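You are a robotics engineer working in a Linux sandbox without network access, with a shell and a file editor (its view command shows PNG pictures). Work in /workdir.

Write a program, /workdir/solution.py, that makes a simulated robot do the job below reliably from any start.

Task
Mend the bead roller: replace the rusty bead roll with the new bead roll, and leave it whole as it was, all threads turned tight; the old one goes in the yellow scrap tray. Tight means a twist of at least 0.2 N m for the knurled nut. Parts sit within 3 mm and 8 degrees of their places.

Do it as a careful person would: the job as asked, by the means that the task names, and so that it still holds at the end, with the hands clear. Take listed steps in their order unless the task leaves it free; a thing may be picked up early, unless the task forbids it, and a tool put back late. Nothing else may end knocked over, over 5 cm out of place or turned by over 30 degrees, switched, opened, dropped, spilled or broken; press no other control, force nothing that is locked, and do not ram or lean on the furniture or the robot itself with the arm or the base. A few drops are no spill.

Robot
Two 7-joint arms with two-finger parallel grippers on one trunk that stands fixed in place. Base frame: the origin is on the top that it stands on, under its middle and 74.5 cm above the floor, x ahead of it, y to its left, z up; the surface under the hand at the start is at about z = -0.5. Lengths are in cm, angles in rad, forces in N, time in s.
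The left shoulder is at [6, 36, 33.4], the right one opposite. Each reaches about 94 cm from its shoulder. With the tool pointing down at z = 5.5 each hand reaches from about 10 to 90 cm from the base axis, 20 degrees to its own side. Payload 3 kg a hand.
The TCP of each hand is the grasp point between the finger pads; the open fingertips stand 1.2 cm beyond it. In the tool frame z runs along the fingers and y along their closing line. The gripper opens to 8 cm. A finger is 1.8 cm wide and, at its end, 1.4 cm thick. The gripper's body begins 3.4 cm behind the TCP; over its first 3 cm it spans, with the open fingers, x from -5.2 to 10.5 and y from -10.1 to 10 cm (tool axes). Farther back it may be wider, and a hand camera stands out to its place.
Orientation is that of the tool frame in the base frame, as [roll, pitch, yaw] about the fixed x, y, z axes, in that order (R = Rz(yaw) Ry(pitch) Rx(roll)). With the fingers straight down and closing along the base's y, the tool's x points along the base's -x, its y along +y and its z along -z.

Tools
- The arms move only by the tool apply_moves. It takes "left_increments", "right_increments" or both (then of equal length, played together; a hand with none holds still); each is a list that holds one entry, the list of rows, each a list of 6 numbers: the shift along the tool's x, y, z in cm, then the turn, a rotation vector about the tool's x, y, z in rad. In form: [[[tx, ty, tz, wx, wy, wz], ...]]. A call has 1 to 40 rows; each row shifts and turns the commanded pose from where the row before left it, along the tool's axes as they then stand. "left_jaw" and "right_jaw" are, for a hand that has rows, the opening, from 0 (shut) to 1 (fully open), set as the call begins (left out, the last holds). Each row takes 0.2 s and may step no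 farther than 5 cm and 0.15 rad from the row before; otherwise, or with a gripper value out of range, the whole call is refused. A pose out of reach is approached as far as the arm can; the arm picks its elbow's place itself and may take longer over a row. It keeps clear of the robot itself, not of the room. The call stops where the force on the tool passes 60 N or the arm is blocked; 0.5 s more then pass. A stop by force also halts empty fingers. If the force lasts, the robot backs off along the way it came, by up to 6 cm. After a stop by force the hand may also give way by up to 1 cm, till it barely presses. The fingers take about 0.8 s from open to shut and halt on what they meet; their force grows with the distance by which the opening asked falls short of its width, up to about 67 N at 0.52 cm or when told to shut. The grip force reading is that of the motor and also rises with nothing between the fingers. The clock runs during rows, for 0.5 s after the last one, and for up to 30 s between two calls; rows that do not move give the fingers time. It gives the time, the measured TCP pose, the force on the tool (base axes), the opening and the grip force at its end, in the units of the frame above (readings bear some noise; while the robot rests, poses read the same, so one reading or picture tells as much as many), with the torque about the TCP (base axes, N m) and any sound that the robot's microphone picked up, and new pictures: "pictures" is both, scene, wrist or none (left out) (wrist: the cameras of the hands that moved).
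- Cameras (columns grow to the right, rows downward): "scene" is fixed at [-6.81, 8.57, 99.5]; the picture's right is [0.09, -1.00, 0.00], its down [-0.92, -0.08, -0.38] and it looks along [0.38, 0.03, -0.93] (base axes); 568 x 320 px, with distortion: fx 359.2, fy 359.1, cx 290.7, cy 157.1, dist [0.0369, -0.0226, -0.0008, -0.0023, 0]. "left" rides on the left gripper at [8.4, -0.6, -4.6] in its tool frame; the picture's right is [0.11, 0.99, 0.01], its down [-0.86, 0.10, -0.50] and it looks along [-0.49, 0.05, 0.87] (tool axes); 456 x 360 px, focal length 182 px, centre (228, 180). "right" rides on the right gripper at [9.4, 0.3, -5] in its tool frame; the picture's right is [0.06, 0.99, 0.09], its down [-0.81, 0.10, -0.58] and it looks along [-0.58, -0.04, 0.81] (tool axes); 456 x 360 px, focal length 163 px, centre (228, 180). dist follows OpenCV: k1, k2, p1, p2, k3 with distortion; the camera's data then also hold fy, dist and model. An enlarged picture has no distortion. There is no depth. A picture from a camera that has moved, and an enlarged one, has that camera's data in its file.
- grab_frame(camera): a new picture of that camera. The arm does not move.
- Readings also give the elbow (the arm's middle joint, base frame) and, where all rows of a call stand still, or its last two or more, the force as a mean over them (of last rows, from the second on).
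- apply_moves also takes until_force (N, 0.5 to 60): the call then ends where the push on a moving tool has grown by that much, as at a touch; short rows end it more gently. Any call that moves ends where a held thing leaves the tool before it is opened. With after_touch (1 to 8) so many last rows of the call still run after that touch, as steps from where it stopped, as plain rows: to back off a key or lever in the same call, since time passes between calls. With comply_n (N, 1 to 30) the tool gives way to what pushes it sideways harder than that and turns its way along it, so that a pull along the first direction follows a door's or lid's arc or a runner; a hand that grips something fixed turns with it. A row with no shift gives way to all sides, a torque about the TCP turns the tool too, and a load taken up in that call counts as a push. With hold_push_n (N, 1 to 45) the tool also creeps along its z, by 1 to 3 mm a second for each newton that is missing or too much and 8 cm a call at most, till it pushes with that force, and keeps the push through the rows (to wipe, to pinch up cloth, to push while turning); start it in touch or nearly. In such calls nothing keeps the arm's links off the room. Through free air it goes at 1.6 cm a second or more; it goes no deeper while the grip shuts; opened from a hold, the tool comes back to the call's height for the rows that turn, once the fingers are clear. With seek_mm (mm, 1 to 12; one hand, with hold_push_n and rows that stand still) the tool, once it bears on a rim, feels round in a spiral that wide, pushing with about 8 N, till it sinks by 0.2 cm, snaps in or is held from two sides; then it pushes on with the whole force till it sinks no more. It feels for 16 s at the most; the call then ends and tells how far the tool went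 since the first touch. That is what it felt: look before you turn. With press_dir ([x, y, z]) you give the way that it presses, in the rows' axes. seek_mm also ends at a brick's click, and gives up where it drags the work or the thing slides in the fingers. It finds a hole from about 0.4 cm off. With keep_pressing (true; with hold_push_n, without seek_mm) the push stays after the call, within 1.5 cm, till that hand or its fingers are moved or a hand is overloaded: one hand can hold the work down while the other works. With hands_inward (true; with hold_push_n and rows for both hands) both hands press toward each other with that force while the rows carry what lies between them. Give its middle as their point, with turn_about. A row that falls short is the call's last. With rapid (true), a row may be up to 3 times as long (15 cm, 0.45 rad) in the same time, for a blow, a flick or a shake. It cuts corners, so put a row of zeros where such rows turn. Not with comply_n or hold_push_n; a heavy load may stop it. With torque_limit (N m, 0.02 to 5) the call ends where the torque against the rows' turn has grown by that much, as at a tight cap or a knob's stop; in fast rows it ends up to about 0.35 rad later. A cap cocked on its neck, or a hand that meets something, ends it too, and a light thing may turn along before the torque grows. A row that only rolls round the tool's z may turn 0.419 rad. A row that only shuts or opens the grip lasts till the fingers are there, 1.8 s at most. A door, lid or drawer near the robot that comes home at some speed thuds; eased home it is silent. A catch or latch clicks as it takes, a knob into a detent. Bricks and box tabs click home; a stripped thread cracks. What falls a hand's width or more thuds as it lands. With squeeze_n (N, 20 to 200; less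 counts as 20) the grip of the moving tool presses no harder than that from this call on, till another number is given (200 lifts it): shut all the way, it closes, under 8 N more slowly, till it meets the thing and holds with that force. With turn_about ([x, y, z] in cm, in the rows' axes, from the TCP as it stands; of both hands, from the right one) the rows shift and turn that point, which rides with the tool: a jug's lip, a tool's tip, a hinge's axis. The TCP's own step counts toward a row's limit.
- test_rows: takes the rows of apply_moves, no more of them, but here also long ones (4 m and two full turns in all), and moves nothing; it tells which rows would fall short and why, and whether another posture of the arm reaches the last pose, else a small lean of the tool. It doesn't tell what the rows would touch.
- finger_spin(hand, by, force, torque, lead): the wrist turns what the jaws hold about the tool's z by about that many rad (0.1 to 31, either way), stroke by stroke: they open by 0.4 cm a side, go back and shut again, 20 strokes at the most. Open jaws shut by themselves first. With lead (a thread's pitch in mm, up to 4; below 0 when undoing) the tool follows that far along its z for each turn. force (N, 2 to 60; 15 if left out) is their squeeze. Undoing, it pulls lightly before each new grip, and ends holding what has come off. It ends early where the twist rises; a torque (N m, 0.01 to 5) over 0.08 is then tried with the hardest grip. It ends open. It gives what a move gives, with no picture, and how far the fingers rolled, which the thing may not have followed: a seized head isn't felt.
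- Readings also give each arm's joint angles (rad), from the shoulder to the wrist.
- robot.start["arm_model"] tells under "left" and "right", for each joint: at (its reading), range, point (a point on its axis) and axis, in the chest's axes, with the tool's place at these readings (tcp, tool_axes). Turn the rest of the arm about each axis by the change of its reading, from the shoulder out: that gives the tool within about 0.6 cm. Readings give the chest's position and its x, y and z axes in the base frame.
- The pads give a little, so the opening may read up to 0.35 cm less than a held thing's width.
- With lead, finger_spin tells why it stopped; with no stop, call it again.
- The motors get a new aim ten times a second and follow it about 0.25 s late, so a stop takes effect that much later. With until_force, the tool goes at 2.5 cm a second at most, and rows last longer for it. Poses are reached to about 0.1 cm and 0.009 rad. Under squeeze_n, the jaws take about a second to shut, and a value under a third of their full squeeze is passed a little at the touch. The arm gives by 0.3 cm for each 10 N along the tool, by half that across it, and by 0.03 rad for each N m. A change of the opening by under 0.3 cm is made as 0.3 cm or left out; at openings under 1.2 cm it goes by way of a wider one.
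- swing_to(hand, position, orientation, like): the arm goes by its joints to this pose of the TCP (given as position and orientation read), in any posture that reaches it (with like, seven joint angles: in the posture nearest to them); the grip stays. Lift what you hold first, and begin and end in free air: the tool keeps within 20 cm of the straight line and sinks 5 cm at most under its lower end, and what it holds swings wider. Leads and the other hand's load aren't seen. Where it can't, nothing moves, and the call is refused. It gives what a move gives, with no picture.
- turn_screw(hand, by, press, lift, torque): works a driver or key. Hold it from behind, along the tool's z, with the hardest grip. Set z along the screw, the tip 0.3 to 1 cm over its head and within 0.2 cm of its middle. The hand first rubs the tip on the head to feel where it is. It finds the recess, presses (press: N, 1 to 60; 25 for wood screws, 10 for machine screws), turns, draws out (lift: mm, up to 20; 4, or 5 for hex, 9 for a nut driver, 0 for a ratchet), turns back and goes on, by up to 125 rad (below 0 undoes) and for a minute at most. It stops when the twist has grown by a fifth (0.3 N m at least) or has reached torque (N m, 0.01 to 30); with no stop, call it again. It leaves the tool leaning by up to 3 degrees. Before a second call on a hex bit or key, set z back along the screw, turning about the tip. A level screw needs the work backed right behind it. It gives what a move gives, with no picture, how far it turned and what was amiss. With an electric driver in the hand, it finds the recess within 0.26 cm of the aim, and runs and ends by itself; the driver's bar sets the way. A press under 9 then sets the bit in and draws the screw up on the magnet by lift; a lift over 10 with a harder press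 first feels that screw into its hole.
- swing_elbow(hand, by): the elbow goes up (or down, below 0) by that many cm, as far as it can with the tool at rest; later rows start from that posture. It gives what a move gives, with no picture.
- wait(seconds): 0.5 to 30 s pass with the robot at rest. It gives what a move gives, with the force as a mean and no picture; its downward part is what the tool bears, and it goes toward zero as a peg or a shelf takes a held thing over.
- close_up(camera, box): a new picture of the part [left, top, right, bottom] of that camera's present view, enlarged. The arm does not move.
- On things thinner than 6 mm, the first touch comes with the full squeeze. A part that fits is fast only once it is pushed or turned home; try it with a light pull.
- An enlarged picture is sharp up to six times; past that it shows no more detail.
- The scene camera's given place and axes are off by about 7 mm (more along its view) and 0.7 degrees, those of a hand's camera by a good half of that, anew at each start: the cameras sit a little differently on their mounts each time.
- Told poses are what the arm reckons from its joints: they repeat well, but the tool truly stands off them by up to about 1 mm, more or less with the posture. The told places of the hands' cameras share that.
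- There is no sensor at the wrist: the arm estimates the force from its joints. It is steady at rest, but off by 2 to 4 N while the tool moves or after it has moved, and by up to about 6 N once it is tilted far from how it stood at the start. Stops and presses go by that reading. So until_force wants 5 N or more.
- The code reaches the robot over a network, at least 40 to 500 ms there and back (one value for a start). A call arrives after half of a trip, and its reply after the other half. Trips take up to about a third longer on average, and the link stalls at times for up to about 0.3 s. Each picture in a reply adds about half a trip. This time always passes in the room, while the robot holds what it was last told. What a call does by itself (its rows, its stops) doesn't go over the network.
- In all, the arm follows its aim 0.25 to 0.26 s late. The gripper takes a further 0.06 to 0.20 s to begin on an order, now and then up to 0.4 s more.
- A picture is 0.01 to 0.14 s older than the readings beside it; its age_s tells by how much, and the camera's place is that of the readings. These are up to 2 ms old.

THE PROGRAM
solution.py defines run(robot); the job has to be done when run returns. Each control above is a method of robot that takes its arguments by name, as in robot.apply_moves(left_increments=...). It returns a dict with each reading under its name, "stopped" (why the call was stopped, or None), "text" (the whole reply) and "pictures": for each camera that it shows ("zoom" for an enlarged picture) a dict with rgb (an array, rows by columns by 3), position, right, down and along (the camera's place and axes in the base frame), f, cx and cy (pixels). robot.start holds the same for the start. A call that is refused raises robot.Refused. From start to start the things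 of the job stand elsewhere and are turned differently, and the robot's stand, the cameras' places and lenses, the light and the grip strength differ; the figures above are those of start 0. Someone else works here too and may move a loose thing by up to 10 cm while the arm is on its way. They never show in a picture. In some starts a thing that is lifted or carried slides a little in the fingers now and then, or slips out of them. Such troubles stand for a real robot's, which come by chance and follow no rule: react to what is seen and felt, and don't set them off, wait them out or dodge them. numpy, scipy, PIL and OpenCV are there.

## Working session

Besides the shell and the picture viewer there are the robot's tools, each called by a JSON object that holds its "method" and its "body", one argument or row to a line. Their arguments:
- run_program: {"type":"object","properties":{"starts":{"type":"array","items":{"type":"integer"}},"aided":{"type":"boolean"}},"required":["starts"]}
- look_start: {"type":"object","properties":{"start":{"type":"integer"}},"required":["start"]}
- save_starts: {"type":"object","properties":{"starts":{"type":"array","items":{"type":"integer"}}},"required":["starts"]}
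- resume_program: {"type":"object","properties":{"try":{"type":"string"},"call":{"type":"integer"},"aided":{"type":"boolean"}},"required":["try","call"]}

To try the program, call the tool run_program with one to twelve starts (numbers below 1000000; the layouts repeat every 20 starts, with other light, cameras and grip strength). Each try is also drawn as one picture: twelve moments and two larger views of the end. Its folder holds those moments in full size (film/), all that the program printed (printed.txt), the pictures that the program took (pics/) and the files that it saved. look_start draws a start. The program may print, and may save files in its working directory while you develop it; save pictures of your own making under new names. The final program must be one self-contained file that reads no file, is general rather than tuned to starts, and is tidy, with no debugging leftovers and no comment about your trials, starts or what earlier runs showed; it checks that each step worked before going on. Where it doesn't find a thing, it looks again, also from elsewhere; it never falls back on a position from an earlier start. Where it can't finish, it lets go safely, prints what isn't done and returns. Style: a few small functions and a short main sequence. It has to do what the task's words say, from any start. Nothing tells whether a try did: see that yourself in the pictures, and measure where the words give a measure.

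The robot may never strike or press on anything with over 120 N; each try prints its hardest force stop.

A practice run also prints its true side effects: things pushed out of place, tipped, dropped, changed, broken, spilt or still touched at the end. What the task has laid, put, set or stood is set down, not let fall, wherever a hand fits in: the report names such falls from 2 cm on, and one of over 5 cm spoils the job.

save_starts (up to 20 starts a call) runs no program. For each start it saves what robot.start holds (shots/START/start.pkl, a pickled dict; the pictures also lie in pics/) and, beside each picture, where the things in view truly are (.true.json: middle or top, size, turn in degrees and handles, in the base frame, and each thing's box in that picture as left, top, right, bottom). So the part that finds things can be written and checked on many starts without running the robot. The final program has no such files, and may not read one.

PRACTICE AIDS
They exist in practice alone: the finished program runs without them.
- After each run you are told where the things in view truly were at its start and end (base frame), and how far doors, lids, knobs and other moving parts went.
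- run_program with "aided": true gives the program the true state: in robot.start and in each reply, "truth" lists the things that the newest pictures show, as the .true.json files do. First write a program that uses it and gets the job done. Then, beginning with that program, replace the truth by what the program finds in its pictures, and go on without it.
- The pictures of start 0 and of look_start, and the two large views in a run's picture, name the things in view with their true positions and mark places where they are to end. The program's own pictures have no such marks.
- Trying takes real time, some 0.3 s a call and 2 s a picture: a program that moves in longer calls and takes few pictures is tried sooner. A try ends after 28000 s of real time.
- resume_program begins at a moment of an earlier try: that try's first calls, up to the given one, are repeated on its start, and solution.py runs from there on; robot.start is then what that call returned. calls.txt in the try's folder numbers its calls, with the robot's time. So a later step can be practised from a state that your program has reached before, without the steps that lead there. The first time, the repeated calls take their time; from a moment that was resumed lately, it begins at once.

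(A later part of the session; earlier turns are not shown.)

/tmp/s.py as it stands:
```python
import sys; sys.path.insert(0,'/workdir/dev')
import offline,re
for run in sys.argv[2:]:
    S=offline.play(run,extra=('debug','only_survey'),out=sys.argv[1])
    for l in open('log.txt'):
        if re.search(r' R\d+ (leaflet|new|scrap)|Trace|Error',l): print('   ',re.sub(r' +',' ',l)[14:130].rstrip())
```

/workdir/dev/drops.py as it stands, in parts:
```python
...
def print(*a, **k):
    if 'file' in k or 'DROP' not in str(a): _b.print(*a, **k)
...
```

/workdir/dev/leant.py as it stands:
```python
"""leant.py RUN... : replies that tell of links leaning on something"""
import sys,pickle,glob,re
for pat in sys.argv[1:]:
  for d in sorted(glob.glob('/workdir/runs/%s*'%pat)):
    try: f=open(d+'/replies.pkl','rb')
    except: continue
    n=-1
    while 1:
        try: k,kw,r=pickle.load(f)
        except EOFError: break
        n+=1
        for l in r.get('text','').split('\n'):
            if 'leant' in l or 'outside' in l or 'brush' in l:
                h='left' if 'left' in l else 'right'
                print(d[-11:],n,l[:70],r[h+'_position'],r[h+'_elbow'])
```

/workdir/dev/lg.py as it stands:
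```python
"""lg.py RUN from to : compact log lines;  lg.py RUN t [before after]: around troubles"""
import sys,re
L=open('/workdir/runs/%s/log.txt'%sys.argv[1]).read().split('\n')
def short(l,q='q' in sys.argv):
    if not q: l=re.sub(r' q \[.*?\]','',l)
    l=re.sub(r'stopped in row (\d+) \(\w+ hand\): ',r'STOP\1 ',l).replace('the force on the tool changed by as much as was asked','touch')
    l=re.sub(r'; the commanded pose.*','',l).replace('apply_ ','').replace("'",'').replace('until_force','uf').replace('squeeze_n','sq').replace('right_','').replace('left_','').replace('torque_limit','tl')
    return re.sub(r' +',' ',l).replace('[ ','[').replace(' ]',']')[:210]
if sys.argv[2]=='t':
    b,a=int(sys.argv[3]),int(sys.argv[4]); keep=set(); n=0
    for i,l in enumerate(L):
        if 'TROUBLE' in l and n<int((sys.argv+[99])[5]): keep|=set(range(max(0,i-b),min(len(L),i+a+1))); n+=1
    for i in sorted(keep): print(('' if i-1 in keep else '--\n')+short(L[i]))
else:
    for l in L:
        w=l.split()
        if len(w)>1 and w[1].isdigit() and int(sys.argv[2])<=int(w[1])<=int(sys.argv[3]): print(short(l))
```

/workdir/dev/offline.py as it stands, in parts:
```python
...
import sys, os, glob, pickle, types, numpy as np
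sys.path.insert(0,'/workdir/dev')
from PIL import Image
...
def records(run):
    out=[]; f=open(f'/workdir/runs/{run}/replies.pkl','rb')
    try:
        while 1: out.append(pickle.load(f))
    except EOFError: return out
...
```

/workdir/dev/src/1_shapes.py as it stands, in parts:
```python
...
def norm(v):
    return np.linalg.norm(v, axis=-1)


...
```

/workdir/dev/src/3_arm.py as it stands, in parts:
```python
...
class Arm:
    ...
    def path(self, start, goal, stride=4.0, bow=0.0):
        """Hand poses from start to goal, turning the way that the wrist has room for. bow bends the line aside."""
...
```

{"method": "run_program", "body": {
  "starts": [84,85,86,87,88,89,90,91,92,93,95,96],
  "aided": true
}}

```text
start 84: the program ran to its end; ended at 905 s after 488 calls; force stops 0; side effects: none; picture: runs/037_start84/film.png
truly, at the start (base frame, cm): bead roller frame middle [27.5, 10.3, 5.3], turned -90.0 degrees; new bead roll middle [28.0, 37.6, 2.9], turned -138.0 degrees; bridge bar middle [27.5, 10.3, 9.5], turned -90.0 degrees; knurled nut middle [27.5, 18.1, 10.8], turned -39.0 degrees; knurled nut middle [27.6, 2.6, 10.7], turned 41.0 degrees; rusty bead roll middle [27.5, 10.3, 6.1], turned -90.0 degrees; yellow scrap tray top [27.6, -16.2, 0.3], turned -70.0 degrees; bead roller leaflet middle [52.9, 17.2, 13.2], turned -90.0 degrees; scrap tray middle [27.6, -16.2, 1.4], turned -70.0 degrees
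truly, at the end (base frame, cm): bead roller frame middle [27.5, 10.2, 5.3], turned -90.0 degrees; new bead roll middle [27.5, 10.2, 6.1], turned 90.0 degrees; bridge bar middle [27.6, 10.3, 9.5], turned -90.0 degrees; bearing keeper middle [27.6, 15.0, 7.9], turned -90.0 degrees; knurled nut middle [27.6, 18.0, 10.6], turned -54.0 degrees; knurled nut middle [27.5, 2.5, 10.6], turned -149.0 degrees; rusty bead roll middle [27.8, -15.5, 2.1], turned -107.0 degrees; yellow scrap tray top [27.6, -16.2, 0.3], turned -70.0 degrees; roll rest middle [30.5, 38.2, 1.7], turned -109.0 degrees; shop rag middle [51.0, 91.5, 17.0], its own corners [[45.9, 98.0, 16.2], [52.9, 99.2, 16.3], [63.1, 90.1, 18.8], [47.0, 79.4, 16.4]], 53% lying open
The bead roller is mended.
clock 905 calls 488 pics 183 real 1505 cpu 52

start 85: the program ran to its end; ended at 751 s after 497 calls; force stops 0; side effects: none; picture: runs/037_start85/film.png
truly, at the start (base frame, cm): bead roller frame middle [23.1, 11.1, 4.9], turned -70.0 degrees; new bead roll middle [32.5, 39.7, 2.6], turned -172.0 degrees; bridge bar middle [23.1, 11.1, 9.0], turned -70.0 degrees; bearing keeper middle [21.5, 15.5, 7.4], turned -70.0 degrees; bearing keeper middle [24.8, 6.7, 7.4], turned -70.0 degrees; knurled nut middle [20.5, 18.1, 10.2], turned 173.0 degrees; knurled nut middle [25.7, 4.1, 10.1], turned 88.0 degrees; rusty bead roll middle [23.1, 11.1, 5.6], turned -70.0 degrees; bead roller leaflet middle [61.7, 14.3, 13.0], turned -94.0 degrees; roll rest middle [34.4, 39.9, 1.4], turned -66.0 degrees; scrap tray middle [33.5, -14.1, 1.3], turned -93.0 degrees
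truly, at the end (base frame, cm): bead roller frame middle [23.5, 11.0, 4.9], turned -69.0 degrees; new bead roll middle [23.5, 11.0, 5.6], turned 111.0 degrees; bridge bar middle [23.5, 11.1, 8.9], turned -69.0 degrees; bearing keeper middle [21.9, 15.4, 7.4], turned -69.0 degrees; bearing keeper middle [25.2, 6.6, 7.4], turned -69.0 degrees; knurled nut middle [20.8, 18.0, 10.0], turned -176.0 degrees; knurled nut middle [26.2, 4.0, 10.0], turned 44.0 degrees; rusty bead roll middle [33.1, -13.4, 1.8], turned -90.0 degrees; yellow scrap tray top [33.5, -14.1, 0.1], turned -93.0 degrees; roll rest middle [34.4, 39.9, 1.4], turned -66.0 degrees; orange t-shirt middle [26.5, 84.5, 3.8], its own corners (two of the hem, then the upper outer ends) [[15.5, 84.7, 0.5], [28.2, 85.7, -0.1], [16.7, 74.3, 0.8], [18.9, 91.5, -0.2]], the middle of its top edge [38.3, 82.3, 0.3], 13% lying open
The bead roller is mended.
clock 751 calls 497 pics 198 real 1231 cpu 48

start 86: the program ran to its end; ended at 974 s after 531 calls; force stops 0; side effects: none; picture: runs/037_start86/film.png
truly, at the start (base frame, cm): bead roller frame middle [35.9, 1.4, 4.8], turned -98.0 degrees; new bead roll middle [35.0, 27.8, 2.4], turned 17.0 degrees; bridge bar middle [35.9, 1.4, 9.0], turned -98.0 degrees; bearing keeper middle [36.5, 6.2, 7.4], turned -98.0 degrees; bearing keeper middle [35.3, -3.4, 7.4], turned -98.0 degrees; knurled nut middle [36.9, 9.1, 10.0], turned -98.0 degrees; knurled nut middle [34.9, -6.2, 10.0], turned -98.0 degrees; rusty bead roll middle [35.9, 1.4, 5.6], turned -98.0 degrees; yellow scrap tray top [32.0, -24.5, -0.1], turned -106.0 degrees; bead roller leaflet middle [57.6, 1.4, 12.7], turned -95.0 degrees; roll rest middle [35.5,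 26.8, 1.2], turned -118.0 degrees; scrap tray middle [32.0, -24.5, 1.0], turned -106.0 degrees
truly, at the end (base frame, cm): bead roller frame middle [35.6, 1.3, 4.8], turned -102.0 degrees; new bead roll middle [35.6, 1.3, 5.5], turned 79.0 degrees; bridge bar middle [35.7, 1.3, 9.0], turned -102.0 degrees; bearing keeper middle [36.6, 5.9, 7.4], turned -102.0 degrees; bearing keeper middle [34.7, -3.4, 7.4], turned -102.0 degrees; knurled nut middle [37.1, 8.8, 10.0], turned 93.0 degrees; knurled nut middle [34.1, -6.3, 10.0], turned 136.0 degrees; rusty bead roll middle [30.5, -24.2, 1.7], turned -102.0 degrees; yellow scrap tray top [32.0, -24.5, -0.1], turned -106.0 degrees; orange t-shirt middle [29.3, 71.3, 3.6], its own corners (two of the hem, then the upper outer ends) [[18.4, 72.4, 0.2], [31.1, 72.3, -0.4], [18.6, 61.9, 0.6], [22.2, 78.8, -0.4]], the middle of its top edge [40.8, 68.1, 0.0], 13% lying open; shop rag middle [64.3, 76.6, 16.6], its own corners [[60.1, 83.7, 15.7], [67.2, 84.0, 15.8], [76.3, 73.9, 18.3], [59.0, 65.0, 15.9]], 53% lying open
Trying again: the bridge bar was not where it had been.
The bead roller is mended.
clock 974 calls 531 pics 218 real 1610 cpu 73

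start 87: the program ran to its end; ended at 1501 s after 771 calls; force stops 0; side effects: none; picture: runs/037_start87/film.png
truly, at the start (base frame, cm): bead roller frame middle [26.4, 15.1, 5.2], turned -75.0 degrees; new bead roll middle [25.9, 40.6, 2.8], turned -161.0 degrees; bridge bar middle [26.4, 15.1, 9.3], turned -75.0 degrees; bearing keeper middle [25.1, 19.7, 7.7], turned -75.0 degrees; bearing keeper middle [27.6, 10.5, 7.7], turned -75.0 degrees; knurled nut middle [24.4, 22.4, 10.4], turned 170.0 degrees; knurled nut middle [28.3, 7.8, 10.5], turned 177.0 degrees; rusty bead roll middle [26.4, 15.1, 5.9], turned -75.0 degrees; yellow scrap tray top [22.4, -16.0, 0.3], turned -74.0 degrees; bead roller leaflet middle [49.1, 11.8, 13.2], turned -96.0 degrees; roll rest middle [25.3, 42.3, 1.6], turned -89.0 degrees; shop rag middle [55.4, 86.2, 17.0], its own corners [[51.2, 93.3, 16.1], [58.2, 93.6, 16.2], [67.3, 83.5, 18.8], [50.0, 74.6, 16.4]], 53% lying open
truly, at the end (base frame, cm): bead roller frame middle [26.3, 14.6, 5.2], turned -75.0 degrees; new bead roll middle [26.4, 14.6, 5.9], turned 105.0 degrees; bridge bar middle [26.3, 14.6, 9.3], turned -75.0 degrees; bearing keeper middle [25.1, 19.2, 7.7], turned -75.0 degrees; bearing keeper middle [27.6, 10.0, 7.7], turned -75.0 degrees; knurled nut middle [24.3, 22.0, 10.3], turned 107.0 degrees; knurled nut middle [28.3, 7.3, 10.3], turned 23.0 degrees; rusty bead roll middle [22.4, -16.1, 2.0], turned -96.0 degrees; yellow scrap tray top [22.4, -16.0, 0.3], turned -74.0 degrees; roll rest middle [25.3, 42.3, 1.6], turned -89.0 degrees; shop rag middle [55.4, 86.2, 17.0], its own corners [[51.2, 93.3, 16.1], [58.2, 93.6, 16.2], [67.3, 83.5, 18.8], [50.0, 74.6, 16.4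]], 53% lying open; orange t-shirt middle [20.2, 81.1, 4.0], its own corners (two of the hem, then the upper outer ends) [[9.3, 82.3, 0.7], [22.1, 82.1, 0.0], [9.5, 71.8, 1.0], [13.3, 88.7, 0.0]], the middle of its top edge [31.8, 77.8, 0.4], 13% lying open
Trying again: the new roll slipped out of the fingers.
Trying again: the bridge bar has not gone home.
The bead roller is mended.
clock 1501 calls 771 pics 343 real 2285 cpu 293

start 88: the program ran to its end; ended at 743 s after 494 calls; force stops 0; side effects: none; picture: runs/037_start88/film.png
truly, at the start (base frame, cm): bead roller frame middle [23.2, 11.6, 5.0], turned -159.0 degrees; new bead roll middle [25.7, 43.4, 2.6], turned -156.0 degrees; bridge bar middle [23.2, 11.6, 9.2], turned -159.0 degrees; bearing keeper middle [27.7, 13.3, 7.6], turned -159.0 degrees; knurled nut middle [30.4, 14.4, 10.5], turned -30.0 degrees; knurled nut middle [15.9, 8.8, 10.5], turned 3.0 degrees; rusty bead roll middle [23.2, 11.6, 5.8], turned -159.0 degrees; yellow scrap tray top [31.7, -12.9, 0.1], turned -89.0 degrees; bead roller leaflet middle [52.9, 8.8, 13.0], turned -85.0 degrees; roll rest middle [22.9, 44.3, 1.4], turned -84.0 degrees; scrap tray middle [31.7, -12.9, 1.1], turned -89.0 degrees
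truly, at the end (base frame, cm): bead roller frame middle [23.2, 11.5, 5.0], turned -159.0 degrees; new bead roll middle [23.1, 11.5, 5.8], turned 21.0 degrees; bridge bar middle [23.1, 11.5, 9.2], turned -159.0 degrees; bearing keeper middle [18.7, 9.8, 7.6], turned -159.0 degrees; knurled nut middle [30.4, 14.4, 10.3], turned 112.0 degrees; knurled nut middle [15.9, 8.7, 10.3], turned 78.0 degrees; rusty bead roll middle [32.0, -12.9, 1.8], turned 165.0 degrees; yellow scrap tray top [31.7, -12.9, 0.1], turned -89.0 degrees; roll rest middle [22.9, 44.3, 1.4], turned -84.0 degrees
The bead roller is mended.
clock 743 calls 494 pics 195 real 1312 cpu 85

start 89: the program ran to its end; ended at 1150 s after 619 calls; force stops 0; side effects: none; picture: runs/037_start89/film.png
truly, at the start (base frame, cm): bead roller frame middle [37.5, 18.6, 5.2], turned -76.0 degrees; new bead roll middle [32.0, 41.4, 2.7], turned 21.0 degrees; bridge bar middle [37.5, 18.6, 9.5], turned -76.0 degrees; knurled nut middle [35.6, 26.3, 10.6], turned -76.0 degrees; knurled nut middle [39.5, 10.9, 10.6], turned 177.0 degrees; rusty bead roll middle [37.5, 18.6, 5.9], turned -76.0 degrees; yellow scrap tray top [29.2, -20.1, 0.1], turned -90.0 degrees; bead roller leaflet middle [59.2, 10.1, 13.0], turned -91.0 degrees; roll rest middle [32.0, 41.4, 1.5], turned -123.0 degrees
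truly, at the end (base frame, cm): bead roller frame middle [37.5, 18.7, 5.2], turned -76.0 degrees; new bead roll middle [37.4, 18.8, 5.9], turned -76.0 degrees; bridge bar middle [37.4, 18.8, 9.5], turned -76.0 degrees; bearing keeper middle [36.3, 23.5, 7.8], turned 104.0 degrees; knurled nut middle [35.5, 26.4, 10.6], turned -75.0 degrees; knurled nut middle [39.5, 11.0, 10.6], turned 44.0 degrees; rusty bead roll middle [29.9, -19.1, 1.9], turned -89.0 degrees; yellow scrap tray top [29.2, -20.1, 0.1], turned -90.0 degrees; roll rest middle [33.7, 40.6, 1.5], turned -135.0 degrees; shop rag middle [56.0, 89.7, 16.8], its own corners [[51.0, 96.3, 15.9], [58.0, 97.4, 16.0], [68.1, 88.2, 18.6], [51.9, 77.6, 16.1]], 53% lying open; orange t-shirt middle [21.6, 80.8, 3.8], its own corners (two of the hem, then the upper outer ends) [[10.6, 80.8, 0.4], [23.3, 82.0, -0.2], [12.0, 70.4, 0.8], [13.8, 87.5, -0.2]], the middle of its top edge [33.5, 78.8, 0.2], 13% lying open
Trying again: the new roll slipped out of the fingers.
Trying again: the new roll cannot be set down there.
Trying again: the keeper slipped out of the fingers.
The bead roller is mended.
clock 1150 calls 619 pics 247 real 1860 cpu 158

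start 90: the program ran to its end; ended at 1086 s after 538 calls; force stops 0; side effects: none; picture: runs/037_start90/film.png
truly, at the start (base frame, cm): bead roller frame middle [33.5, 10.3, 5.0], turned -133.0 degrees; new bead roll middle [39.7, 44.8, 2.7], turned 154.0 degrees; bridge bar middle [33.5, 10.3, 9.0], turned -133.0 degrees; bearing keeper middle [36.7, 13.6, 7.5], turned -133.0 degrees; bearing keeper middle [30.3, 6.9, 7.5], turned -133.0 degrees; knurled nut middle [38.6, 15.6, 10.1], turned -133.0 degrees; knurled nut middle [28.4, 4.9, 10.1], turned -133.0 degrees; rusty bead roll middle [33.5, 10.3, 5.8], turned -133.0 degrees; bead roller leaflet middle [58.8, 16.8, 13.2], turned -90.0 degrees; roll rest middle [38.0, 46.1, 1.6], turned -76.0 degrees
truly, at the end (base frame, cm): bead roller frame middle [33.3, 10.3, 5.0], turned -134.0 degrees; new bead roll middle [33.3, 10.3, 5.8], turned 46.0 degrees; bridge bar middle [33.3, 10.3, 9.0], turned -134.0 degrees; bearing keeper middle [36.5, 13.6, 7.5], turned -134.0 degrees; bearing keeper middle [30.1, 7.0, 7.5], turned -134.0 degrees; knurled nut middle [38.5, 15.6, 10.1], turned -54.0 degrees; knurled nut middle [28.1, 5.0, 10.1], turned 1.0 degrees; rusty bead roll middle [25.0, -18.5, 2.0], turned -165.0 degrees; yellow scrap tray top [24.6, -18.5, 0.3], turned -99.0 degrees; roll rest middle [38.0, 46.1, 1.6], turned -76.0 degrees; bead roller leaflet middle [61.8, 37.3, 13.2], turned -105.0 degrees; orange t-shirt middle [29.9, 81.4, 4.0], its own corners (two of the hem, then the upper outer ends) [[19.0, 82.5, 0.7], [31.8, 82.4, 0.1], [19.2, 72.1, 1.0], [22.9, 88.9, 0.1]], the middle of its top edge [41.5, 78.1, 0.5], 13% lying open
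Trying again: the bridge bar has not gone home.
Trying again: the knurled nut slipped out of the fingers.
The bead roller is mended.
clock 1086 calls 538 pics 213 real 1687 cpu 88

start 91: the program ran to its end; ended at 1028 s after 609 calls; force stops 0; side effects: none; picture: runs/037_start91/film.png
truly, at the start (base frame, cm): bead roller frame middle [19.0, 18.1, 4.9], turned -96.0 degrees; new bead roll middle [27.3, 42.0, 2.5], turned -164.0 degrees; bridge bar middle [19.0, 18.1, 9.0], turned -96.0 degrees; bearing keeper middle [19.5, 22.9, 7.4], turned -96.0 degrees; bearing keeper middle [18.5, 13.4, 7.4], turned -96.0 degrees; knurled nut middle [19.8, 25.7, 10.0], turned -96.0 degrees; knurled nut middle [18.2, 10.5, 10.2], turned -82.0 degrees; rusty bead roll middle [19.0, 18.1, 5.6], turned -96.0 degrees; bead roller leaflet middle [58.0, 9.8, 12.9], turned -93.0 degrees; roll rest middle [29.0, 41.6, 1.3], turned -129.0 degrees; shop rag middle [56.0, 89.0, 16.7], its own corners [[51.1, 95.7, 15.8], [58.1, 96.7, 15.9], [68.1, 87.4, 18.5], [51.7, 76.9, 16.1]], 53% lying open
truly, at the end (base frame, cm): bead roller frame middle [22.2, 10.8, 4.9], turned -95.0 degrees; new bead roll middle [22.2, 10.9, 5.6], turned 85.0 degrees; bridge bar middle [22.1, 10.9, 9.0], turned -95.0 degrees; bearing keeper middle [22.6, 15.5, 7.4], turned -95.0 degrees; bearing keeper middle [21.7, 6.1, 7.4], turned -95.0 degrees; knurled nut middle [22.9, 18.4, 10.0], turned 20.0 degrees; knurled nut middle [21.5, 3.3, 10.0], turned 170.0 degrees; rusty bead roll middle [27.3, -17.2, 1.8], turned -103.0 degrees; yellow scrap tray top [27.2, -17.2, 0.0], turned -97.0 degrees; roll rest middle [29.0, 41.6, 1.3], turned -129.0 degrees; shop rag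 middle [56.0, 89.0, 16.7], its own corners [[51.1, 95.7, 15.8], [58.1, 96.7, 15.9], [68.1, 87.4, 18.5], [51.7, 76.9, 16.1]], 53% lying open; orange t-shirt middle [21.5, 80.4, 3.7], its own corners (two of the hem, then the upper outer ends) [[10.5, 80.6, 0.4], [23.2, 81.6, -0.3], [11.8, 70.2, 0.7], [13.8, 87.3, -0.3]], the middle of its top edge [33.3, 78.3, 0.1], 13% lying open
Trying again: the bead roller has not slid all the way.
Trying again: the bead roller has not slid all the way.
Trying again: the bead roller has not slid all the way.
Trying again: the bead roller has not slid all the way.
Trying again: the bead roller has not slid all the way.
Trying again: the bead roller has not slid all the way.
Trying again: the bead roller has not slid all the way.
Giving up: the bead roller has not slid all the way. Not done: put back (bridge bar).
clock 1028 calls 609 pics 237 real 1691 cpu 62

start 92: the program ran to its end; ended at 685 s after 503 calls; force stops 0; side effects: none; picture: runs/037_start92/film.png
truly, at the start (base frame, cm): bead roller frame middle [35.7, -2.0, 5.1], turned -86.0 degrees; new bead roll middle [35.4, 38.4, 2.8], turned -59.0 degrees; bridge bar middle [35.7, -2.0, 9.1], turned -86.0 degrees; bearing keeper middle [35.4, 2.6, 7.6], turned -86.0 degrees; bearing keeper middle [36.0, -6.6, 7.6], turned -86.0 degrees; knurled nut middle [35.2, 5.4, 10.1], turned -86.0 degrees; knurled nut middle [36.2, -9.4, 10.3], turned -56.0 degrees; rusty bead roll middle [35.7, -2.0, 5.8], turned -86.0 degrees; yellow scrap tray top [33.2, -23.9, 0.4], turned -84.0 degrees; bead roller leaflet middle [61.6, -0.9, 13.2], turned -94.0 degrees; scrap tray middle [33.2, -23.9, 1.5], turned -84.0 degrees
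truly, at the end (base frame, cm): bead roller frame middle [35.8, -2.1, 5.1], turned -87.0 degrees; new bead roll middle [35.8, -2.1, 5.8], turned -87.0 degrees; bridge bar middle [35.8, -2.0, 9.1], turned -87.0 degrees; bearing keeper middle [35.5, 2.5, 7.6], turned -87.0 degrees; bearing keeper middle [36.0, -6.7, 7.6], turned -87.0 degrees; knurled nut middle [35.3, 5.3, 10.1], turned 122.0 degrees; knurled nut middle [36.2, -9.5, 10.1], turned 87.0 degrees; rusty bead roll middle [33.5, -24.0, 2.1], turned -76.0 degrees; yellow scrap tray top [33.2, -23.9, 0.4], turned -84.0 degrees; orange t-shirt middle [28.0, 75.8, 4.1], its own corners (two of the hem, then the upper outer ends) [[17.1, 76.1, 0.7], [29.8, 76.9, 0.1], [18.1, 65.7, 1.0], [20.5, 82.8, 0.1]], the middle of its top edge [39.8, 73.4, 0.5], 13% lying open; roll rest middle [37.3, 37.5, 1.6], turned -95.0 degrees; shop rag middle [62.7, 83.5, 17.0], its own corners [[58.0, 90.3, 16.2], [65.0, 91.1, 16.3], [74.8, 81.7, 18.8], [58.2, 71.6, 16.4]], 53% lying open
The bead roller is mended.
clock 685 calls 503 pics 201 real 1177 cpu 68

start 93: the program ran to its end; ended at 837 s after 519 calls; force stops 0; side effects: none; picture: runs/037_start93/film.png
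truly, at the start (base frame, cm): bead roller frame middle [34.1, 8.2, 4.5], turned -111.0 degrees; new bead roll middle [36.6, 43.3, 2.1], turned 34.0 degrees; bridge bar middle [34.1, 8.2, 8.6], turned -111.0 degrees; bearing keeper middle [35.8, 12.7, 7.0], turned -111.0 degrees; bearing keeper middle [32.5, 3.7, 7.0], turned -111.0 degrees; knurled nut middle [36.8, 15.3, 9.8], turned 151.0 degrees; knurled nut middle [31.5, 1.1, 9.7], turned -117.0 degrees; rusty bead roll middle [34.1, 8.2, 5.2], turned -111.0 degrees; yellow scrap tray top [32.2, -17.9, -0.4], turned -115.0 degrees; bead roller leaflet middle [58.4, 20.9, 12.5], turned -92.0 degrees; roll rest middle [37.6, 43.3, 0.9], turned -94.0 degrees; scrap tray middle [32.2, -17.9, 0.6], turned -115.0 degrees
truly, at the end (base frame, cm): bead roller frame middle [34.2, 8.1, 4.5], turned -112.0 degrees; new bead roll middle [34.2, 8.0, 5.2], turned 68.0 degrees; bridge bar middle [34.3, 8.2, 8.6], turned -112.0 degrees; bearing keeper middle [36.0, 12.6, 7.0], turned -112.0 degrees; knurled nut middle [37.0, 15.2, 9.6], turned 33.0 degrees; knurled nut middle [31.4, 1.0, 9.6], turned -176.0 degrees; rusty bead roll middle [32.0, -18.1, 1.3], turned -135.0 degrees; yellow scrap tray top [32.2, -17.9, -0.4], turned -115.0 degrees; roll rest middle [37.6, 43.3, 0.9], turned -94.0 degrees
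Trying again: the knurled nut slipped out of the fingers.
Trying again: the keeper was not where it had been.
The bead roller is mended.
clock 837 calls 519 pics 217 real 1424 cpu 132

start 95: the program ran to its end; ended at 761 s after 441 calls; force stops 0; side effects: none; picture: runs/037_start95/film.png
truly, at the start (base frame, cm): bead roller frame middle [38.8, 10.3, 4.9], turned -108.0 degrees; new bead roll middle [31.8, 37.9, 2.4], turned 140.0 degrees; bridge bar middle [38.8, 10.3, 9.2], turned -108.0 degrees; bearing keeper middle [40.3, 15.1, 7.5], turned -108.0 degrees; bearing keeper middle [37.3, 5.5, 7.5], turned -108.0 degrees; knurled nut middle [41.2, 17.9, 10.4], turned -74.0 degrees; knurled nut middle [36.4, 2.7, 10.3], turned -108.0 degrees; rusty bead roll middle [38.8, 10.3, 5.7], turned -108.0 degrees; yellow scrap tray top [36.8, -21.9, -0.2], turned -122.0 degrees; bead roller leaflet middle [59.7, 2.8, 12.6], turned -90.0 degrees; roll rest middle [33.2, 37.0, 1.2], turned -90.0 degrees; scrap tray middle [36.8, -21.9, 0.9], turned -122.0 degrees
truly, at the end (base frame, cm): bead roller frame middle [38.9, 10.3, 4.9], turned -109.0 degrees; new bead roll middle [38.9, 10.3, 5.6], turned 71.0 degrees; bridge bar middle [38.9, 10.4, 9.2], turned -109.0 degrees; bearing keeper middle [40.4, 15.1, 7.5], turned -109.0 degrees; bearing keeper middle [37.3, 5.7, 7.5], turned -109.0 degrees; knurled nut middle [41.4, 17.9, 10.3], turned -16.0 degrees; knurled nut middle [36.3, 2.8, 10.3], turned -25.0 degrees; rusty bead roll middle [36.8, -22.1, 1.6], turned -135.0 degrees; yellow scrap tray top [36.8, -21.9, -0.2], turned -122.0 degrees; roll rest middle [33.2, 37.0, 1.2], turned -90.0 degrees
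The bead roller is mended.
clock 761 calls 441 pics 164 real 1323 cpu 62

start 96: the program ran to its end; ended at 2129 s after 1324 calls; force stops 0; side effects: none; picture: runs/037_start96/film.png
truly, at the start (base frame, cm): bead roller frame middle [21.6, 15.5, 4.5], turned -5.0 degrees; new bead roll middle [25.3, 33.3, 2.1], turned -179.0 degrees; bridge bar middle [21.6, 15.5, 8.6], turned -5.0 degrees; knurled nut middle [14.0, 16.1, 9.9], turned 72.0 degrees; knurled nut middle [29.1, 14.8, 9.8], turned -145.0 degrees; rusty bead roll middle [21.6, 15.5, 5.2], turned -5.0 degrees; yellow scrap tray top [23.0, -18.1, -0.4], turned -82.0 degrees; bead roller leaflet middle [50.7, 3.1, 12.5], turned -98.0 degrees; roll rest middle [26.1, 35.3, 1.0], turned -90.0 degrees; shop rag middle [54.8, 85.1, 16.3], its own corners [[50.4, 92.1, 15.5], [57.4, 92.6, 15.6], [66.9, 82.8, 18.1], [49.8, 73.4, 15.7]], 53% lying open
truly, at the end (base frame, cm): bead roller frame middle [25.2, 11.3, 4.5], turned -4.0 degrees; new bead roll middle [25.2, 11.3, 5.2], turned -4.0 degrees; bridge bar middle [45.0, -38.9, -0.4], turned -75.0 degrees; bearing keeper middle [18.0, -3.0, 0.4], turned -15.0 degrees; bearing keeper middle [29.9, 11.0, 7.0], turned -4.0 degrees; knurled nut middle [27.0, 0.0, -0.1], turned -73.0 degrees; knurled nut middle [18.0, 0.1, -0.1], turned -44.0 degrees; rusty bead roll middle [23.3, -17.2, 1.4], turned -2.0 degrees; yellow scrap tray top [23.0, -18.1, -0.4], turned -82.0 degrees; shop rag middle [54.8, 85.1, 16.3], its own corners [[50.4, 92.1, 15.5], [57.4, 92.6, 15.6], [66.9, 82.8, 18.1], [49.8, 73.4, 15.7]], 53% lying open; roll rest middle [26.1, 35.3, 1.0], turned -90.0 degrees; orange t-shirt middle [19.9, 78.8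, 3.4], its own corners (two of the hem, then the upper outer ends) [[9.0, 79.6, 0.0], [21.7, 79.9, -0.6], [9.5, 69.1, 0.3], [12.6, 86.1, -0.6]], the middle of its top edge [31.6, 75.9, -0.2], 13% lying open
Trying again: the keeper does not stay upright.
Trying again: the keeper does not stay upright.
Trying again: the keeper does not stay upright.
Trying again: the keeper does not stay upright.
Trying again: the keeper does not stay upright.
Trying again: the keeper does not stay upright.
Trying again: the keeper does not stay upright.
Giving up: the keeper does not stay upright. Not done: fit (keeper), fit (bridge bar), screw on (knurled nut), screw on (knurled nut), put back (bridge bar).
clock 2129 calls 1324 pics 595 real 3304 cpu 613
```

```bash
cd /workdir && python3 dev/leant.py 037; cat > dev/moved.py <<'E'
"""moved.py RUN.. : when leaflet, tray, rest moved"""
import sys,glob; sys.path.insert(0,'/workdir/dev')
from offline import records
import numpy as np
for pat in sys.argv[1:]:
  for d in sorted(glob.glob('/workdir/runs/%s*'%pat)):
    last={}; out=[]
    for n,r in enumerate(records(d.split('/')[-1])):
        for x in r[2].get('truth') or []:
            k=x['name']
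            if k in('bead roller leaflet','scrap tray','roll rest'):
                if k in last and np.linalg.norm(np.subtract(x['centre'],last[k][1]))>0.9: out.append('%s %d-%d %s'%(k[-7:],last[k][0],n,np.subtract(x['centre'],last[k][1]).round(1)))
                last[k]=n,x['centre']
    if out: print(d[-11:],*out)
E
python3 dev/moved.py 033 034 037; python3 dev/lg.py 037_start91 t 14 0 2 | cut -c1-170
```

```text
037_start89 ll rest 212-213 [ 1.8 -0.9  0. ]
037_start90 leaflet 243-244 [ 3.  20.5  0. ]
--
 916.8 536 > slide_roller bridge bar
 916.8 536 grip 0.1 right [23.14 8.53 10.] in part [0. 0. 1.4] lean 0.01 twist -0.51 strain 0.00 clear 2.00 0.0s
 916.8 536 > reach_for bridge bar right
 919.7 537 . r 5 {jaw: 0.51} [23.08 8.52 16.99] F [-1.7 -1.8 -0.3] Mz -0.01 w 3.92 
 919.7 538 m128 bead roller OK - sc [0.91 1.] d [0.01 -0.02 -0.02] [0.0, 0.0, 0.002] ERR [-0.01 -0.02 -0.04] yaw 0 tilt 0/0 0.1s
 919.7 538 m129 bridge bar OK bead sc [0.94 0.95] d [0.01 -0.02 -0.01] [0.0, 0.001, 0.002] ERR [0.04 0. -0.05] yaw 0 tilt 0/0 0.0s
 922.8 539 . r 4 {uf: 9} [23.14 8.47 12.99] F [-2.7 -1.9 0.1] Mz 0.08 w 3.92 
 922.8 540 m130 bead roller OK - sc [0.91 0.95] d [-0.04 -0.01 -0.01] [0.0, 0.0, -0.0] ERR [-0.05 -0.03 -0.05] yaw 0 tilt 0/0 0.1s
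 922.8 540 m131 bridge bar OK bead sc [0.91 0.98] d [0. 0. 0.05] [-0.0, -0.0, -0.0] ERR [0.01 -0.01 -0.02] yaw 0 tilt 0/0 0.0s
 925.9 541 . r 8 {uf: 9} [23.13 8.53 9.98] F [-0.7 -1.9 -0.3] Mz 0.16 w 3.92 
 927.2 542 . r 1 {sq: 200, jaw: 0.0} [23.12 8.53 10.] F [-1. -1.8 -0.2] Mz 0.17 w 2.83 
 929.0 543 . r 35 {uf: 30} [22.99 8.93 10.01] F [-3.3 12.3 -0.2] Mz -0.1 w 2.83 STOP5 touch
 931.2 544 . r 3 {jaw: 0.51} [23.12 8.51 14.04] F [-1.1 -0.9 -1.9] Mz -0.18 w 4.01 
 931.2 545 m132 bead roller OK - sc [0.9 0.96] d [0.01 -0.02 -0.04] [0.0, 0.0, -0.001] ERR [-0.07 -0.02 -0.03] yaw 0 tilt 0/0 0.1s
 931.2 545 !! TROUBLE the bead roller has not slid all the way
 931.2 545 > slide_roller bridge bar
 931.2 545 grip 0.1 right [22.98 8.9 10.02] in part [0. 0. 1.4] lean 0.01 twist -0.51 strain 0.00 clear 2.03 0.0s
 931.2 545 > reach_for bridge bar right
 932.9 546 . r 1 {jaw: 0.51} [22.91 8.83 17.01] F [-2.7 -1.7 -0.2] Mz -0.15 w 4.01 
 932.9 547 m133 bead roller OK - sc [0.91 1.] d [-0.01 0.04 -0.01] [0.0, 0.0, -0.0] ERR [-0.08 0.01 -0.04] yaw 0 tilt 0/0 0.1s
 932.9 547 m134 bridge bar OK bead sc [0.94 0.97] d [0.01 -0.01 -0.] [0.0, 0.0, 0.001] ERR [-0.03 0.02 -0.] yaw 0 tilt 0/0 0.0s
 936.0 548 . r 4 {uf: 9} [22.98 8.94 13.1] F [-1.5 -1.1 0.3] Mz 0.04 w 4.01 
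 936.0 549 m135 bead roller OK - sc [0.91 1.] d [0. -0.01 -0.02] [0.0, 0.0, 0.0] ERR [-0.08 -0. -0.05] yaw 0 tilt 0/0 0.1s
 936.0 549 m136 bridge bar OK bead sc [0.93 1.] d [0. -0. -0.] [0.0, 0.0, -0.0] ERR [-0.03 0.01 -0.02] yaw 0 tilt 0/0 0.0s
 939.2 550 . r 8 {uf: 9} [22.96 8.91 9.96] F [-2.8 -0.2 0.5] Mz 0.18 w 4.01 
 940.6 551 . r 1 {sq: 200, jaw: 0.0} [22.99 8.92 9.95] F [-1.6 -0.5 -1.3] Mz 0.09 w 2.84 
 942.6 552 . r 34 {uf: 30} [22.88 9.3 9.94] F [-0.8 0.2 0.1] Mz -0.04 w 2.84 STOP6 touch
 944.2 553 . r 3 {jaw: 0.51} [22.8 9.27 14.02] F [-2.1 -2.1 -2.1] Mz -0.2 w 4.03 
 944.2 554 m137 bead roller OK - sc [0.9 1.] d [0.05 -0.07 -0.04] [0.0, 0.0, 0.002] ERR [-0.01 0.02 -0.03] yaw -0 tilt 0/0 0.1s
 944.2 554 !! TROUBLE the bead roller has not slid all the way
```

```bash
cd /workdir && grep "until_force': 30" runs/03[1-7]_*/log.txt | sed 's/ q \[[^]]*\]//; s/  */ /g; s/(.* hand): the.*//; s/.until_force.: 30.//; s/log.txt.*apply_//' | cut -c6-120; python3 dev/lg.py 037_start90 236 246 | cut -c1-150
```

```text
031_start26/ r 3 { [35.87 1.45 9.89] F [-0.6 -1.2 0.7] Mz -0.04 w 2.85 
031_start31/ r 30 { [26.35 10.36 9.97] F [-3.1 -1. 1.8] Mz 0.16 w 2.82 
031_start31/ r 31 { [19.07 17.97 9.95] F [ 3.7 -0.6 3. ] Mz 0.06 w 2.82 
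032_start10/ r 2 { [33.45 10.23 9.93] F [ 1.4 1. -0.1] Mz -0.21 w 2.73 
032_start31/ r 30 { [26.23 10.35 10. ] F [-1.8 -0.6 1.7] Mz 0.13 w 2.82 
032_start31/ r 28 { [19.15 17.98 9.98] F [ 1.9 -3.1 3.4] Mz 0.06 w 2.78 
033_start47/ r 20 { [27.85 9.47 10.26] F [-0.4 3.9 -0.6] Mz -0.24 w 2.8 
033_start47/ r 19 { [26.35 14.92 10.35] F [ 2. -4.2 3.4] Mz -0.22 w 2.8 
033_start54/ r 2 { [28.34 11.65 10.48] F [3.9 4.7 2.1] Mz -0.28 w 2.9 
033_start56/ r 19 { [28.08 10.96 9.51] F [-0.8 5.1 0.4] Mz -0.28 w 2.81 
033_start56/ r 19 { [21.61 15.4 9.58] F [ 4.4 -2. 4.2] Mz 0.07 w 2.78 
034_start65/ r 22 { [29. 11.38 9.86] F [-10.2 -2.8 2.1] Mz 0.14 w 2.77 
034_start65/ r 19 { [23.5 11.01 10. ] F [ 8. -3.1 1.7] Mz 0.01 w 2.74 
034_start67/ r 22 { [26. 9.02 10.26] F [-0.3 4.5 0.4] Mz 0.15 w 2.77 
034_start67/ r 20 { [26.37 15.03 10.29] F [ 1. -4.1 3.2] Mz 0.18 w 2.77 
034_start70/ r 3 { [33.49 10.27 10.07] F [-0.4 3. -0.1] Mz -0.11 w 2.69 
034_start71/ r 39 { [23.23 4.63 10.06] F [-2.7 6. -0.9] Mz 0.09 w 2.8 
034_start71/ r 39 { [19.2 17.96 9.97] F [ 3.9 -5.1 0. ] Mz -0.1 w 2.84 
035_start76/ r 19 { [25.12 11.32 9.55] F [-1.7 2.6 1.5] Mz 0.01 w 2.82 
036_start76/ r 19 { [25.03 11.36 9.61] F [-2.4 4.3 0.7] Mz -0.1 w 2.8 
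037_start85/ r 22 { [28.95 11.32 9.95] F [-14.7 -1. 1.8] Mz 0.22 w 2.73 
037_start85/ r 19 { [23.5 11.13 10.07] F [ 9.9 -0.2 1.1] Mz 0.36 w 2.73 
037_start87/ r 22 { [26.02 9.35 10.28] F [ 1.1 11.8 -1.3] Mz 0.22 w 2.81 
037_start87/ r 19 { [26.29 14.56 10.23] F [ -1.7 -13.1 -0.7] Mz -0.06 w 2.81 
037_start91/ r 39 { [22.97 5.22 10.11] F [-12.7 19.6 -0.8] Mz 0.35 w 2.83 
037_start91/ r 35 { [22.99 8.93 10.01] F [-3.3 12.3 -0.2] Mz -0.1 w 2.83 stopped in row 5 
037_start91/ r 34 { [22.88 9.3 9.94] F [-0.8 0.2 0.1] Mz -0.04 w 2.84 stopped in row 6 
037_start91/ r 33 { [22.74 9.5 9.96] F [-4.3 7. -0.2] Mz -0.04 w 2.83 stopped in row 5 
037_start91/ r 32 { [22.54 9.95 10.02] F [-2.8 11.7 1.7] Mz -0.08 w 2.83 stopped in row 6 
037_start91/ r 30 { [22.44 10.16 10.03] F [-0.9 7.3 -0.1] Mz -0.05 w 2.83 stopped in row 5 
037_start91/ r 30 { [22.42 10.33 10.04] F [-4.7 3.8 0.2] Mz 0.14 w 2.83 stopped in row 5 
037_start91/ r 29 { [22.27 10.6 9.94] F [-6.7 8.7 0.4] Mz -0.18 w 2.84 stopped in row 5 
037_start91/ r 28 { [22.15 10.98 9.95] F [-3.9 12. 0.8] Mz -0.06 w 2.84 stopped in row 5 
037_start96/ r 19 { [25.2 11.12 9.59] F [-4.4 1.2 6.8] Mz 0.19 w 2.75 
 532.3 236 m077 keeper OK bead sc [0.97 0.97] d [0.02 -0.01 -0.] [0.001, 0.003, -0.002] ERR [0.01 -0.05 0.04] yaw -0 tilt 0/0 0.1s
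 532.3 236 grip 4.8 right [48.1 -23.99 1.32] in part [0. 0. 1.4] lean 0.01 twist -1.06 strain 0.00 clear 0.09 0.0s
 532.3 236 > fit bridge bar
 532.3 236 grip 4.9 right [48.1 -23.99 1.32] in part [0. 0. 1.4] lean 0.01 twist -1.06 strain 0.00 clear 0.09 0.1s
 532.3 236 grip 4.9 right [48.1 -23.99 1.32] in part [0. 0. 1.4] lean 0.01 twist -1.06 strain 0.00 clear 0.09 0.1s
 532.3 236 > reach_for bridge bar right
 537.3 237 . r 11 {jaw: 0.49} [48.01 -24.13 8.29] F [-0.5 0.4 -1.8] Mz 0.07 w 4.05 
 537.3 238 m078 bridge bar OK - sc [0.98 1.] d [0.01 0. -0.03] [-0.0, -0.005, -0.001] ERR [0.01 0.01 -0.04] yaw 0 tilt 0/1 0.1s
 540.6 239 . r 4 {uf: 9} [48.15 -23.99 4.29] F [-0.5 -1.1 1.] Mz -0.01 w 4.05 
 540.6 240 m079 bridge bar OK - sc [0.49 0.69] d [0.08 0.46 -0.04] [-0.0, 0.009, 0.0] ERR [-5.6 -0.03 -0.08] yaw 0 tilt 0/0 0.1s
 540.6 240 m080 bridge bar OK - sc [0.49 0.69] d [0.08 0.46 -0.08] [-0.0, 0.008, 0.0] ERR [-5.6 -0.03 -0.11] yaw 0 tilt 0/0 0.1s
 544.2 241 . r 8 {uf: 9} [48.12 -23.48 1.23] F [0.1 -1.3 2.1] Mz 0.01 w 4.05 
 545.7 242 . r 1 {sq: 45, jaw: 0.0} [48.12 -23.48 1.23] F [-0.4 -0.7 1.3] Mz 0.01 w 2.75 
 545.7 242 > lift right bridge bar
 547.5 243 . r 4 {uf: 15} [48.15 -23.49 3.12] F [0.1 -0.3 -5.8] Mz -0.03 w 2.75 
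 547.5 243 > guide_in right bridge bar
 551.0 244 . r 12 [33.27 10.18 15.04] F [-2.1 1.2 -1.5] Mz -0.02 w 2.75 
 551.0 245 m081 bead roller OK - sc [0.98 1.] d [0.02 0. -0.01] [0.0, 0.0, -0.001] ERR [0.04 -0.08 0.03] yaw -0 tilt 0/0 0.1s
 551.0 245 m082 bridge bar OK right sc [0.68 1.] d [0.09 0.01 -0.09] [0.001, 0.014, -0.008] ERR [-3.94 -4.16 0.06] yaw -1 tilt 1/1 0.0s
 551.0 245 m083 bridge bar OK right sc [0.68 1.] d [-0.14 0.01 -0.09] [0.001, 0.015, -0.009] ERR [-3.78 -3.99 0.07] yaw -1 tilt 1/1 0.1s
 551.0 245 m084 bridge bar OK right sc [0.68 1.] d [0.19 0.01 -0.08] [0.001, 0.083, -0.008] ERR [-3.94 -4.16 0.06] yaw -1 tilt 1/1 0.0s
 551.0 245 m085 bridge bar OK right sc [0.57 1.] d [0.14 -0.01 -0.36] [-0.002, 0.06, -0.002] ERR [-3.9 -4.15 -0.05] yaw -0 tilt 1/1 0.0s
 551.0 245 m086 bridge bar OK right sc [0.67 1.] d [-0.19 0.01 -0.09] [0.001, -0.055, -0.008] ERR [-3.81 -4.02 0.07] yaw -1 tilt 1/1 0.0s
 551.0 245 m087 bridge bar OK right sc [0.67 1.] d [-0.22 0.01 -0.46] [0.001, -0.052, -0.009] ERR [-3.79 -4. 0.04] yaw -1 tilt 1/1 0.0s
 551.0 245 m088 bridge bar OK right sc [0.53 1.] d [0.21 -0.01 0.02] [-0.001, 0.119, 0.004] ERR [-3.87 -4.11 -0.01] yaw 0 tilt 1/2 0.0s
 551.0 245 m089 bridge bar NO right sc [0.32 0.75] d [0. 0. 0.] [0.0, 0.0, 0.0] ERR [-3.76 -3.99 -0.4] yaw 0 tilt 1/9 0.0s
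 551.0 245 m090 bridge bar OK right sc [0.6 1.] d [-0.27 0. -0.12] [0.0, -0.119, -0.005] ERR [-3.83 -4.05 0.1] yaw -0 tilt 1/2 0.0s
 551.0 245 m091 bridge bar OK right sc [0.67 1.] d [-0.3 0.01 -0.46] [0.002, -0.132, -0.009] ERR [-3.81 -4.02 0.04] yaw -1 tilt 1/1 0.0s
 551.0 245 m092 bridge bar NO right sc [0.35 0.6] d [0. 0. 0.] [0.0, 0.0, -0.0] ERR [-3.7 -3.92 0.03] yaw 0 tilt 1/15 0.0s
 551.0 245 m093 bridge bar NO right sc [0.27 1.] d [0. 0. 0.] [0.0, 0.0, -0.0] ERR [-3.7 -3.92 -0.37] yaw 0 tilt 1/15 0.0s
 551.0 245 m094 bridge bar NO right sc [0.26 0.57] d [0. 0. 0.] [0.0, -0.0, -0.0] ERR [-4.05 -4.29 -0.01] yaw -0 tilt 1/14 0.0s
 551.0 245 m095 bridge bar OK right sc [0.6 1.] d [-0.6 -0. -0.48] [-0.0, -0.208, -0.003] ERR [-3.69 -3.91 0.08] yaw -0 tilt 1/2 0.0s
 551.0 245 m096 bridge bar NO right sc [0.3 1.] d [0. 0. 0.] [0.0, -0.0, 0.0] ERR [-3.6 -3.81 0.09] yaw 0 tilt 1/23 0.0s
 551.0 245 m097 bridge bar NO right sc [0.33 0.75] d [0. 0. 0.] [0.0, -0.0, 0.0] ERR [-3.6 -3.81 -0.31] yaw 0 tilt 1/23 0.0s
 551.0 245 m098 bridge bar NO right sc [0.24 0.21] d [0. 0. 0.] [-0.0, 0.0, 0.0] ERR [-4.15 -4.4 0.03] yaw -0 tilt 1/23 0.0s
 551.0 245 m099 bridge bar NO right sc [0.27 0.23] d [0. 0. 0.] [-0.0, 0.0, 0.0] ERR [-4.15 -4.4 -0.37] yaw -0 tilt 1/23 0.0s
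 551.0 245 m100 bridge bar NO right sc [0.28 0.75] d [0. 0. 0.] [0.0, -0.0, 0.0] ERR [-3.51 -3.71 0.17] yaw 0 tilt 1/32 0.0s
 551.0 245 m101 bridge bar NO right sc [0.27 1.] d [0. 0. 0.] [0.0, -0.0, 0.0] ERR [-3.51 -3.71 -0.23] yaw 0 tilt 1/32 0.0s
 551.0 245 m102 bridge bar NO right sc [0.5 0.27] d [0. 0. 0.] [0.0, 0.0, -0.0] ERR [-4.25 -4.51 0.09] yaw -0 tilt 1/31 0.0s
 551.0 245 m103 bridge bar NO right sc [0.19 0.25] d [0. 0. 0.] [0.0, 0.0, -0.0] ERR [-4.25 -4.51 -0.31] yaw -0 tilt 1/31 0.0s
 555.0 246 . r 5 {uf: 9} [33.37 10.07 12.72] F [-2.9 -3.1 -0.9] Mz 0.01 w 2.75 
```

```bash
cd /workdir && n=$(grep "> turn_over" runs/037_start96/log.txt | head -1 | awk '{print $2}'); python3 dev/lg.py 037_start96 0 $((n+22)) | grep -A1 "> lower\|grip \|turn_over" | grep -v "^--\|> lower\|> reach\|> fit" | cut -c1-130 | tail -32
```

```text
 34.8 26 grip 3.0 right [21.62 15.43 9.54] in part [0. 0. 1.4] lean 0.00 twist 1.00 strain 0.54 clear 1.97 0.0s
 59.8 35 grip 4.3 left [32.63 10.57 10.42] in part [0. 0. 1.55] lean 0.00 twist -1.68 strain 0.00 clear 0.55 0.0s
 168.3 76 . l 13 {uf: 6} [17.98 0.06 0.92] F [1.2 -1.1 0.3] Mz -0.37 w 2.75 STOP12 touch
 169.7 79 grip 2.5 right [17.74 11.67 10.41] in part [0. 0. 1.55] lean 0.00 twist -1.67 strain 0.25 clear 0.31 0.0s
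 271.2 119 . r 12 {uf: 6} [26.97 0.09 0.84] F [-1. -1.5 1.] Mz 0.19 w 2.75 STOP11 touch
 272.6 122 grip 0.2 right [25.24 11.3 9.57] in part [0. 0. 1.4] lean 0.00 twist 1.08 strain 0.00 clear 2.01 0.0s
 296.3 133 . r 11 {uf: 6} [44.97 -38.97 0.69] F [-0.6 -0.1 1.] Mz 0.13 w 2.79 
 297.8 135 grip 0.2 right [29.94 10.94 8.34] in part [0. 0. 2.49] lean 0.00 twist 1.19 strain 0.00 clear 0.35 0.0s
 320.8 149 . r 15 {uf: 6} [33.09 24.05 2.] F [-1. 0.6 1.2] Mz 0.15 w 2.58 STOP14 touch
 322.6 152 grip 0.2 right [20.56 11.57 8.33] in part [0. 0. 2.49] lean 0.00 twist 1.02 strain 0.00 clear 0.35 0.0s
 341.1 166 . r 15 {uf: 6} [17.94 -3.08 1.84] F [0.9 0.7 0.9] Mz 0.14 w 2.58 STOP12 touch
 342.6 169 grip 5.4 left [27.58 11.14 5.46] in part [2.35 0. 0.28] lean 0.00 twist -1.56 strain 0.03 clear 0.80 6.4s
 378.7 182 . l 12 {uf: 6} [25.6 -17.88 1.72] F [1.1 -1. 1.8] Mz -0.23 w 2.96 
 381.0 184 grip 23.9 left [23.1 33.27 2.33] in part [-2.2 0. 0.23] lean 0.61 twist 0.88 strain 1.26 clear 0.30 6.4s
 381.0 184 grip 69.5 right [23.07 33.27 2.35] in part [-2.23 0. 0.25] lean 0.46 twist -1.99 strain 2.13 clear 0.39 7.4s
 381.0 184 grip 23.9 left [23.1 33.27 2.33] in part [-2.2 0. 0.23] lean 0.61 twist 0.88 strain 1.26 clear 0.30 5.8s
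 429.8 195 . l 13 {uf: 6} [39.88 44.41 1.19] F [-0.1 -0.6 -5.] Mz -0.18 w 2.96 STOP12 touch
 431.2 197 grip 4.1 left [40.68 44.67 1.46] in part [-1.55 0. 0.28] lean 0.06 twist 0.81 strain 0.00 clear 0.92 3.3s
 459.1 211 . l 17 {uf: 6} [26.86 11.09 5.57] F [1. 0.1 -2.5] Mz -0.07 w 2.96 STOP13 touch
 460.5 213 grip 1.0 right [32.92 23.99 1.7] in part [0. 0. 2.49] lean 0.00 twist 1.47 strain 0.00 clear 1.20 0.0s
 460.5 213 grip 1.1 right [32.92 23.99 1.7] in part [0. 0. 2.49] lean 0.00 twist 1.47 strain 0.00 clear 1.20 0.0s
 493.0 232 . r 13 {uf: 6} [29.81 10.99 8.26] F [-0.3 -1. 1.] Mz 0.19 w 2.58 STOP10 touch
 494.6 235 grip 75.8 right [17.8 -2.99 1.76] in part [0. 0. 2.49] lean 0.04 twist 0.85 strain 0.00 clear -0.09 0.1s
 494.6 235 > turn_over keeper
 524.2 249 . r 11 {uf: 6} [18.02 -3.1 0.8] F [-2.2 -0.6 2.9] Mz 0.11 w 2.04 STOP11 touch
 525.6 252 grip 62.9 right [17.99 -3.14 1.75] in part [0. 0. 2.49] lean 0.00 twist 0.89 strain 0.00 clear -0.07 0.1s
 525.6 252 > turn_over keeper
```

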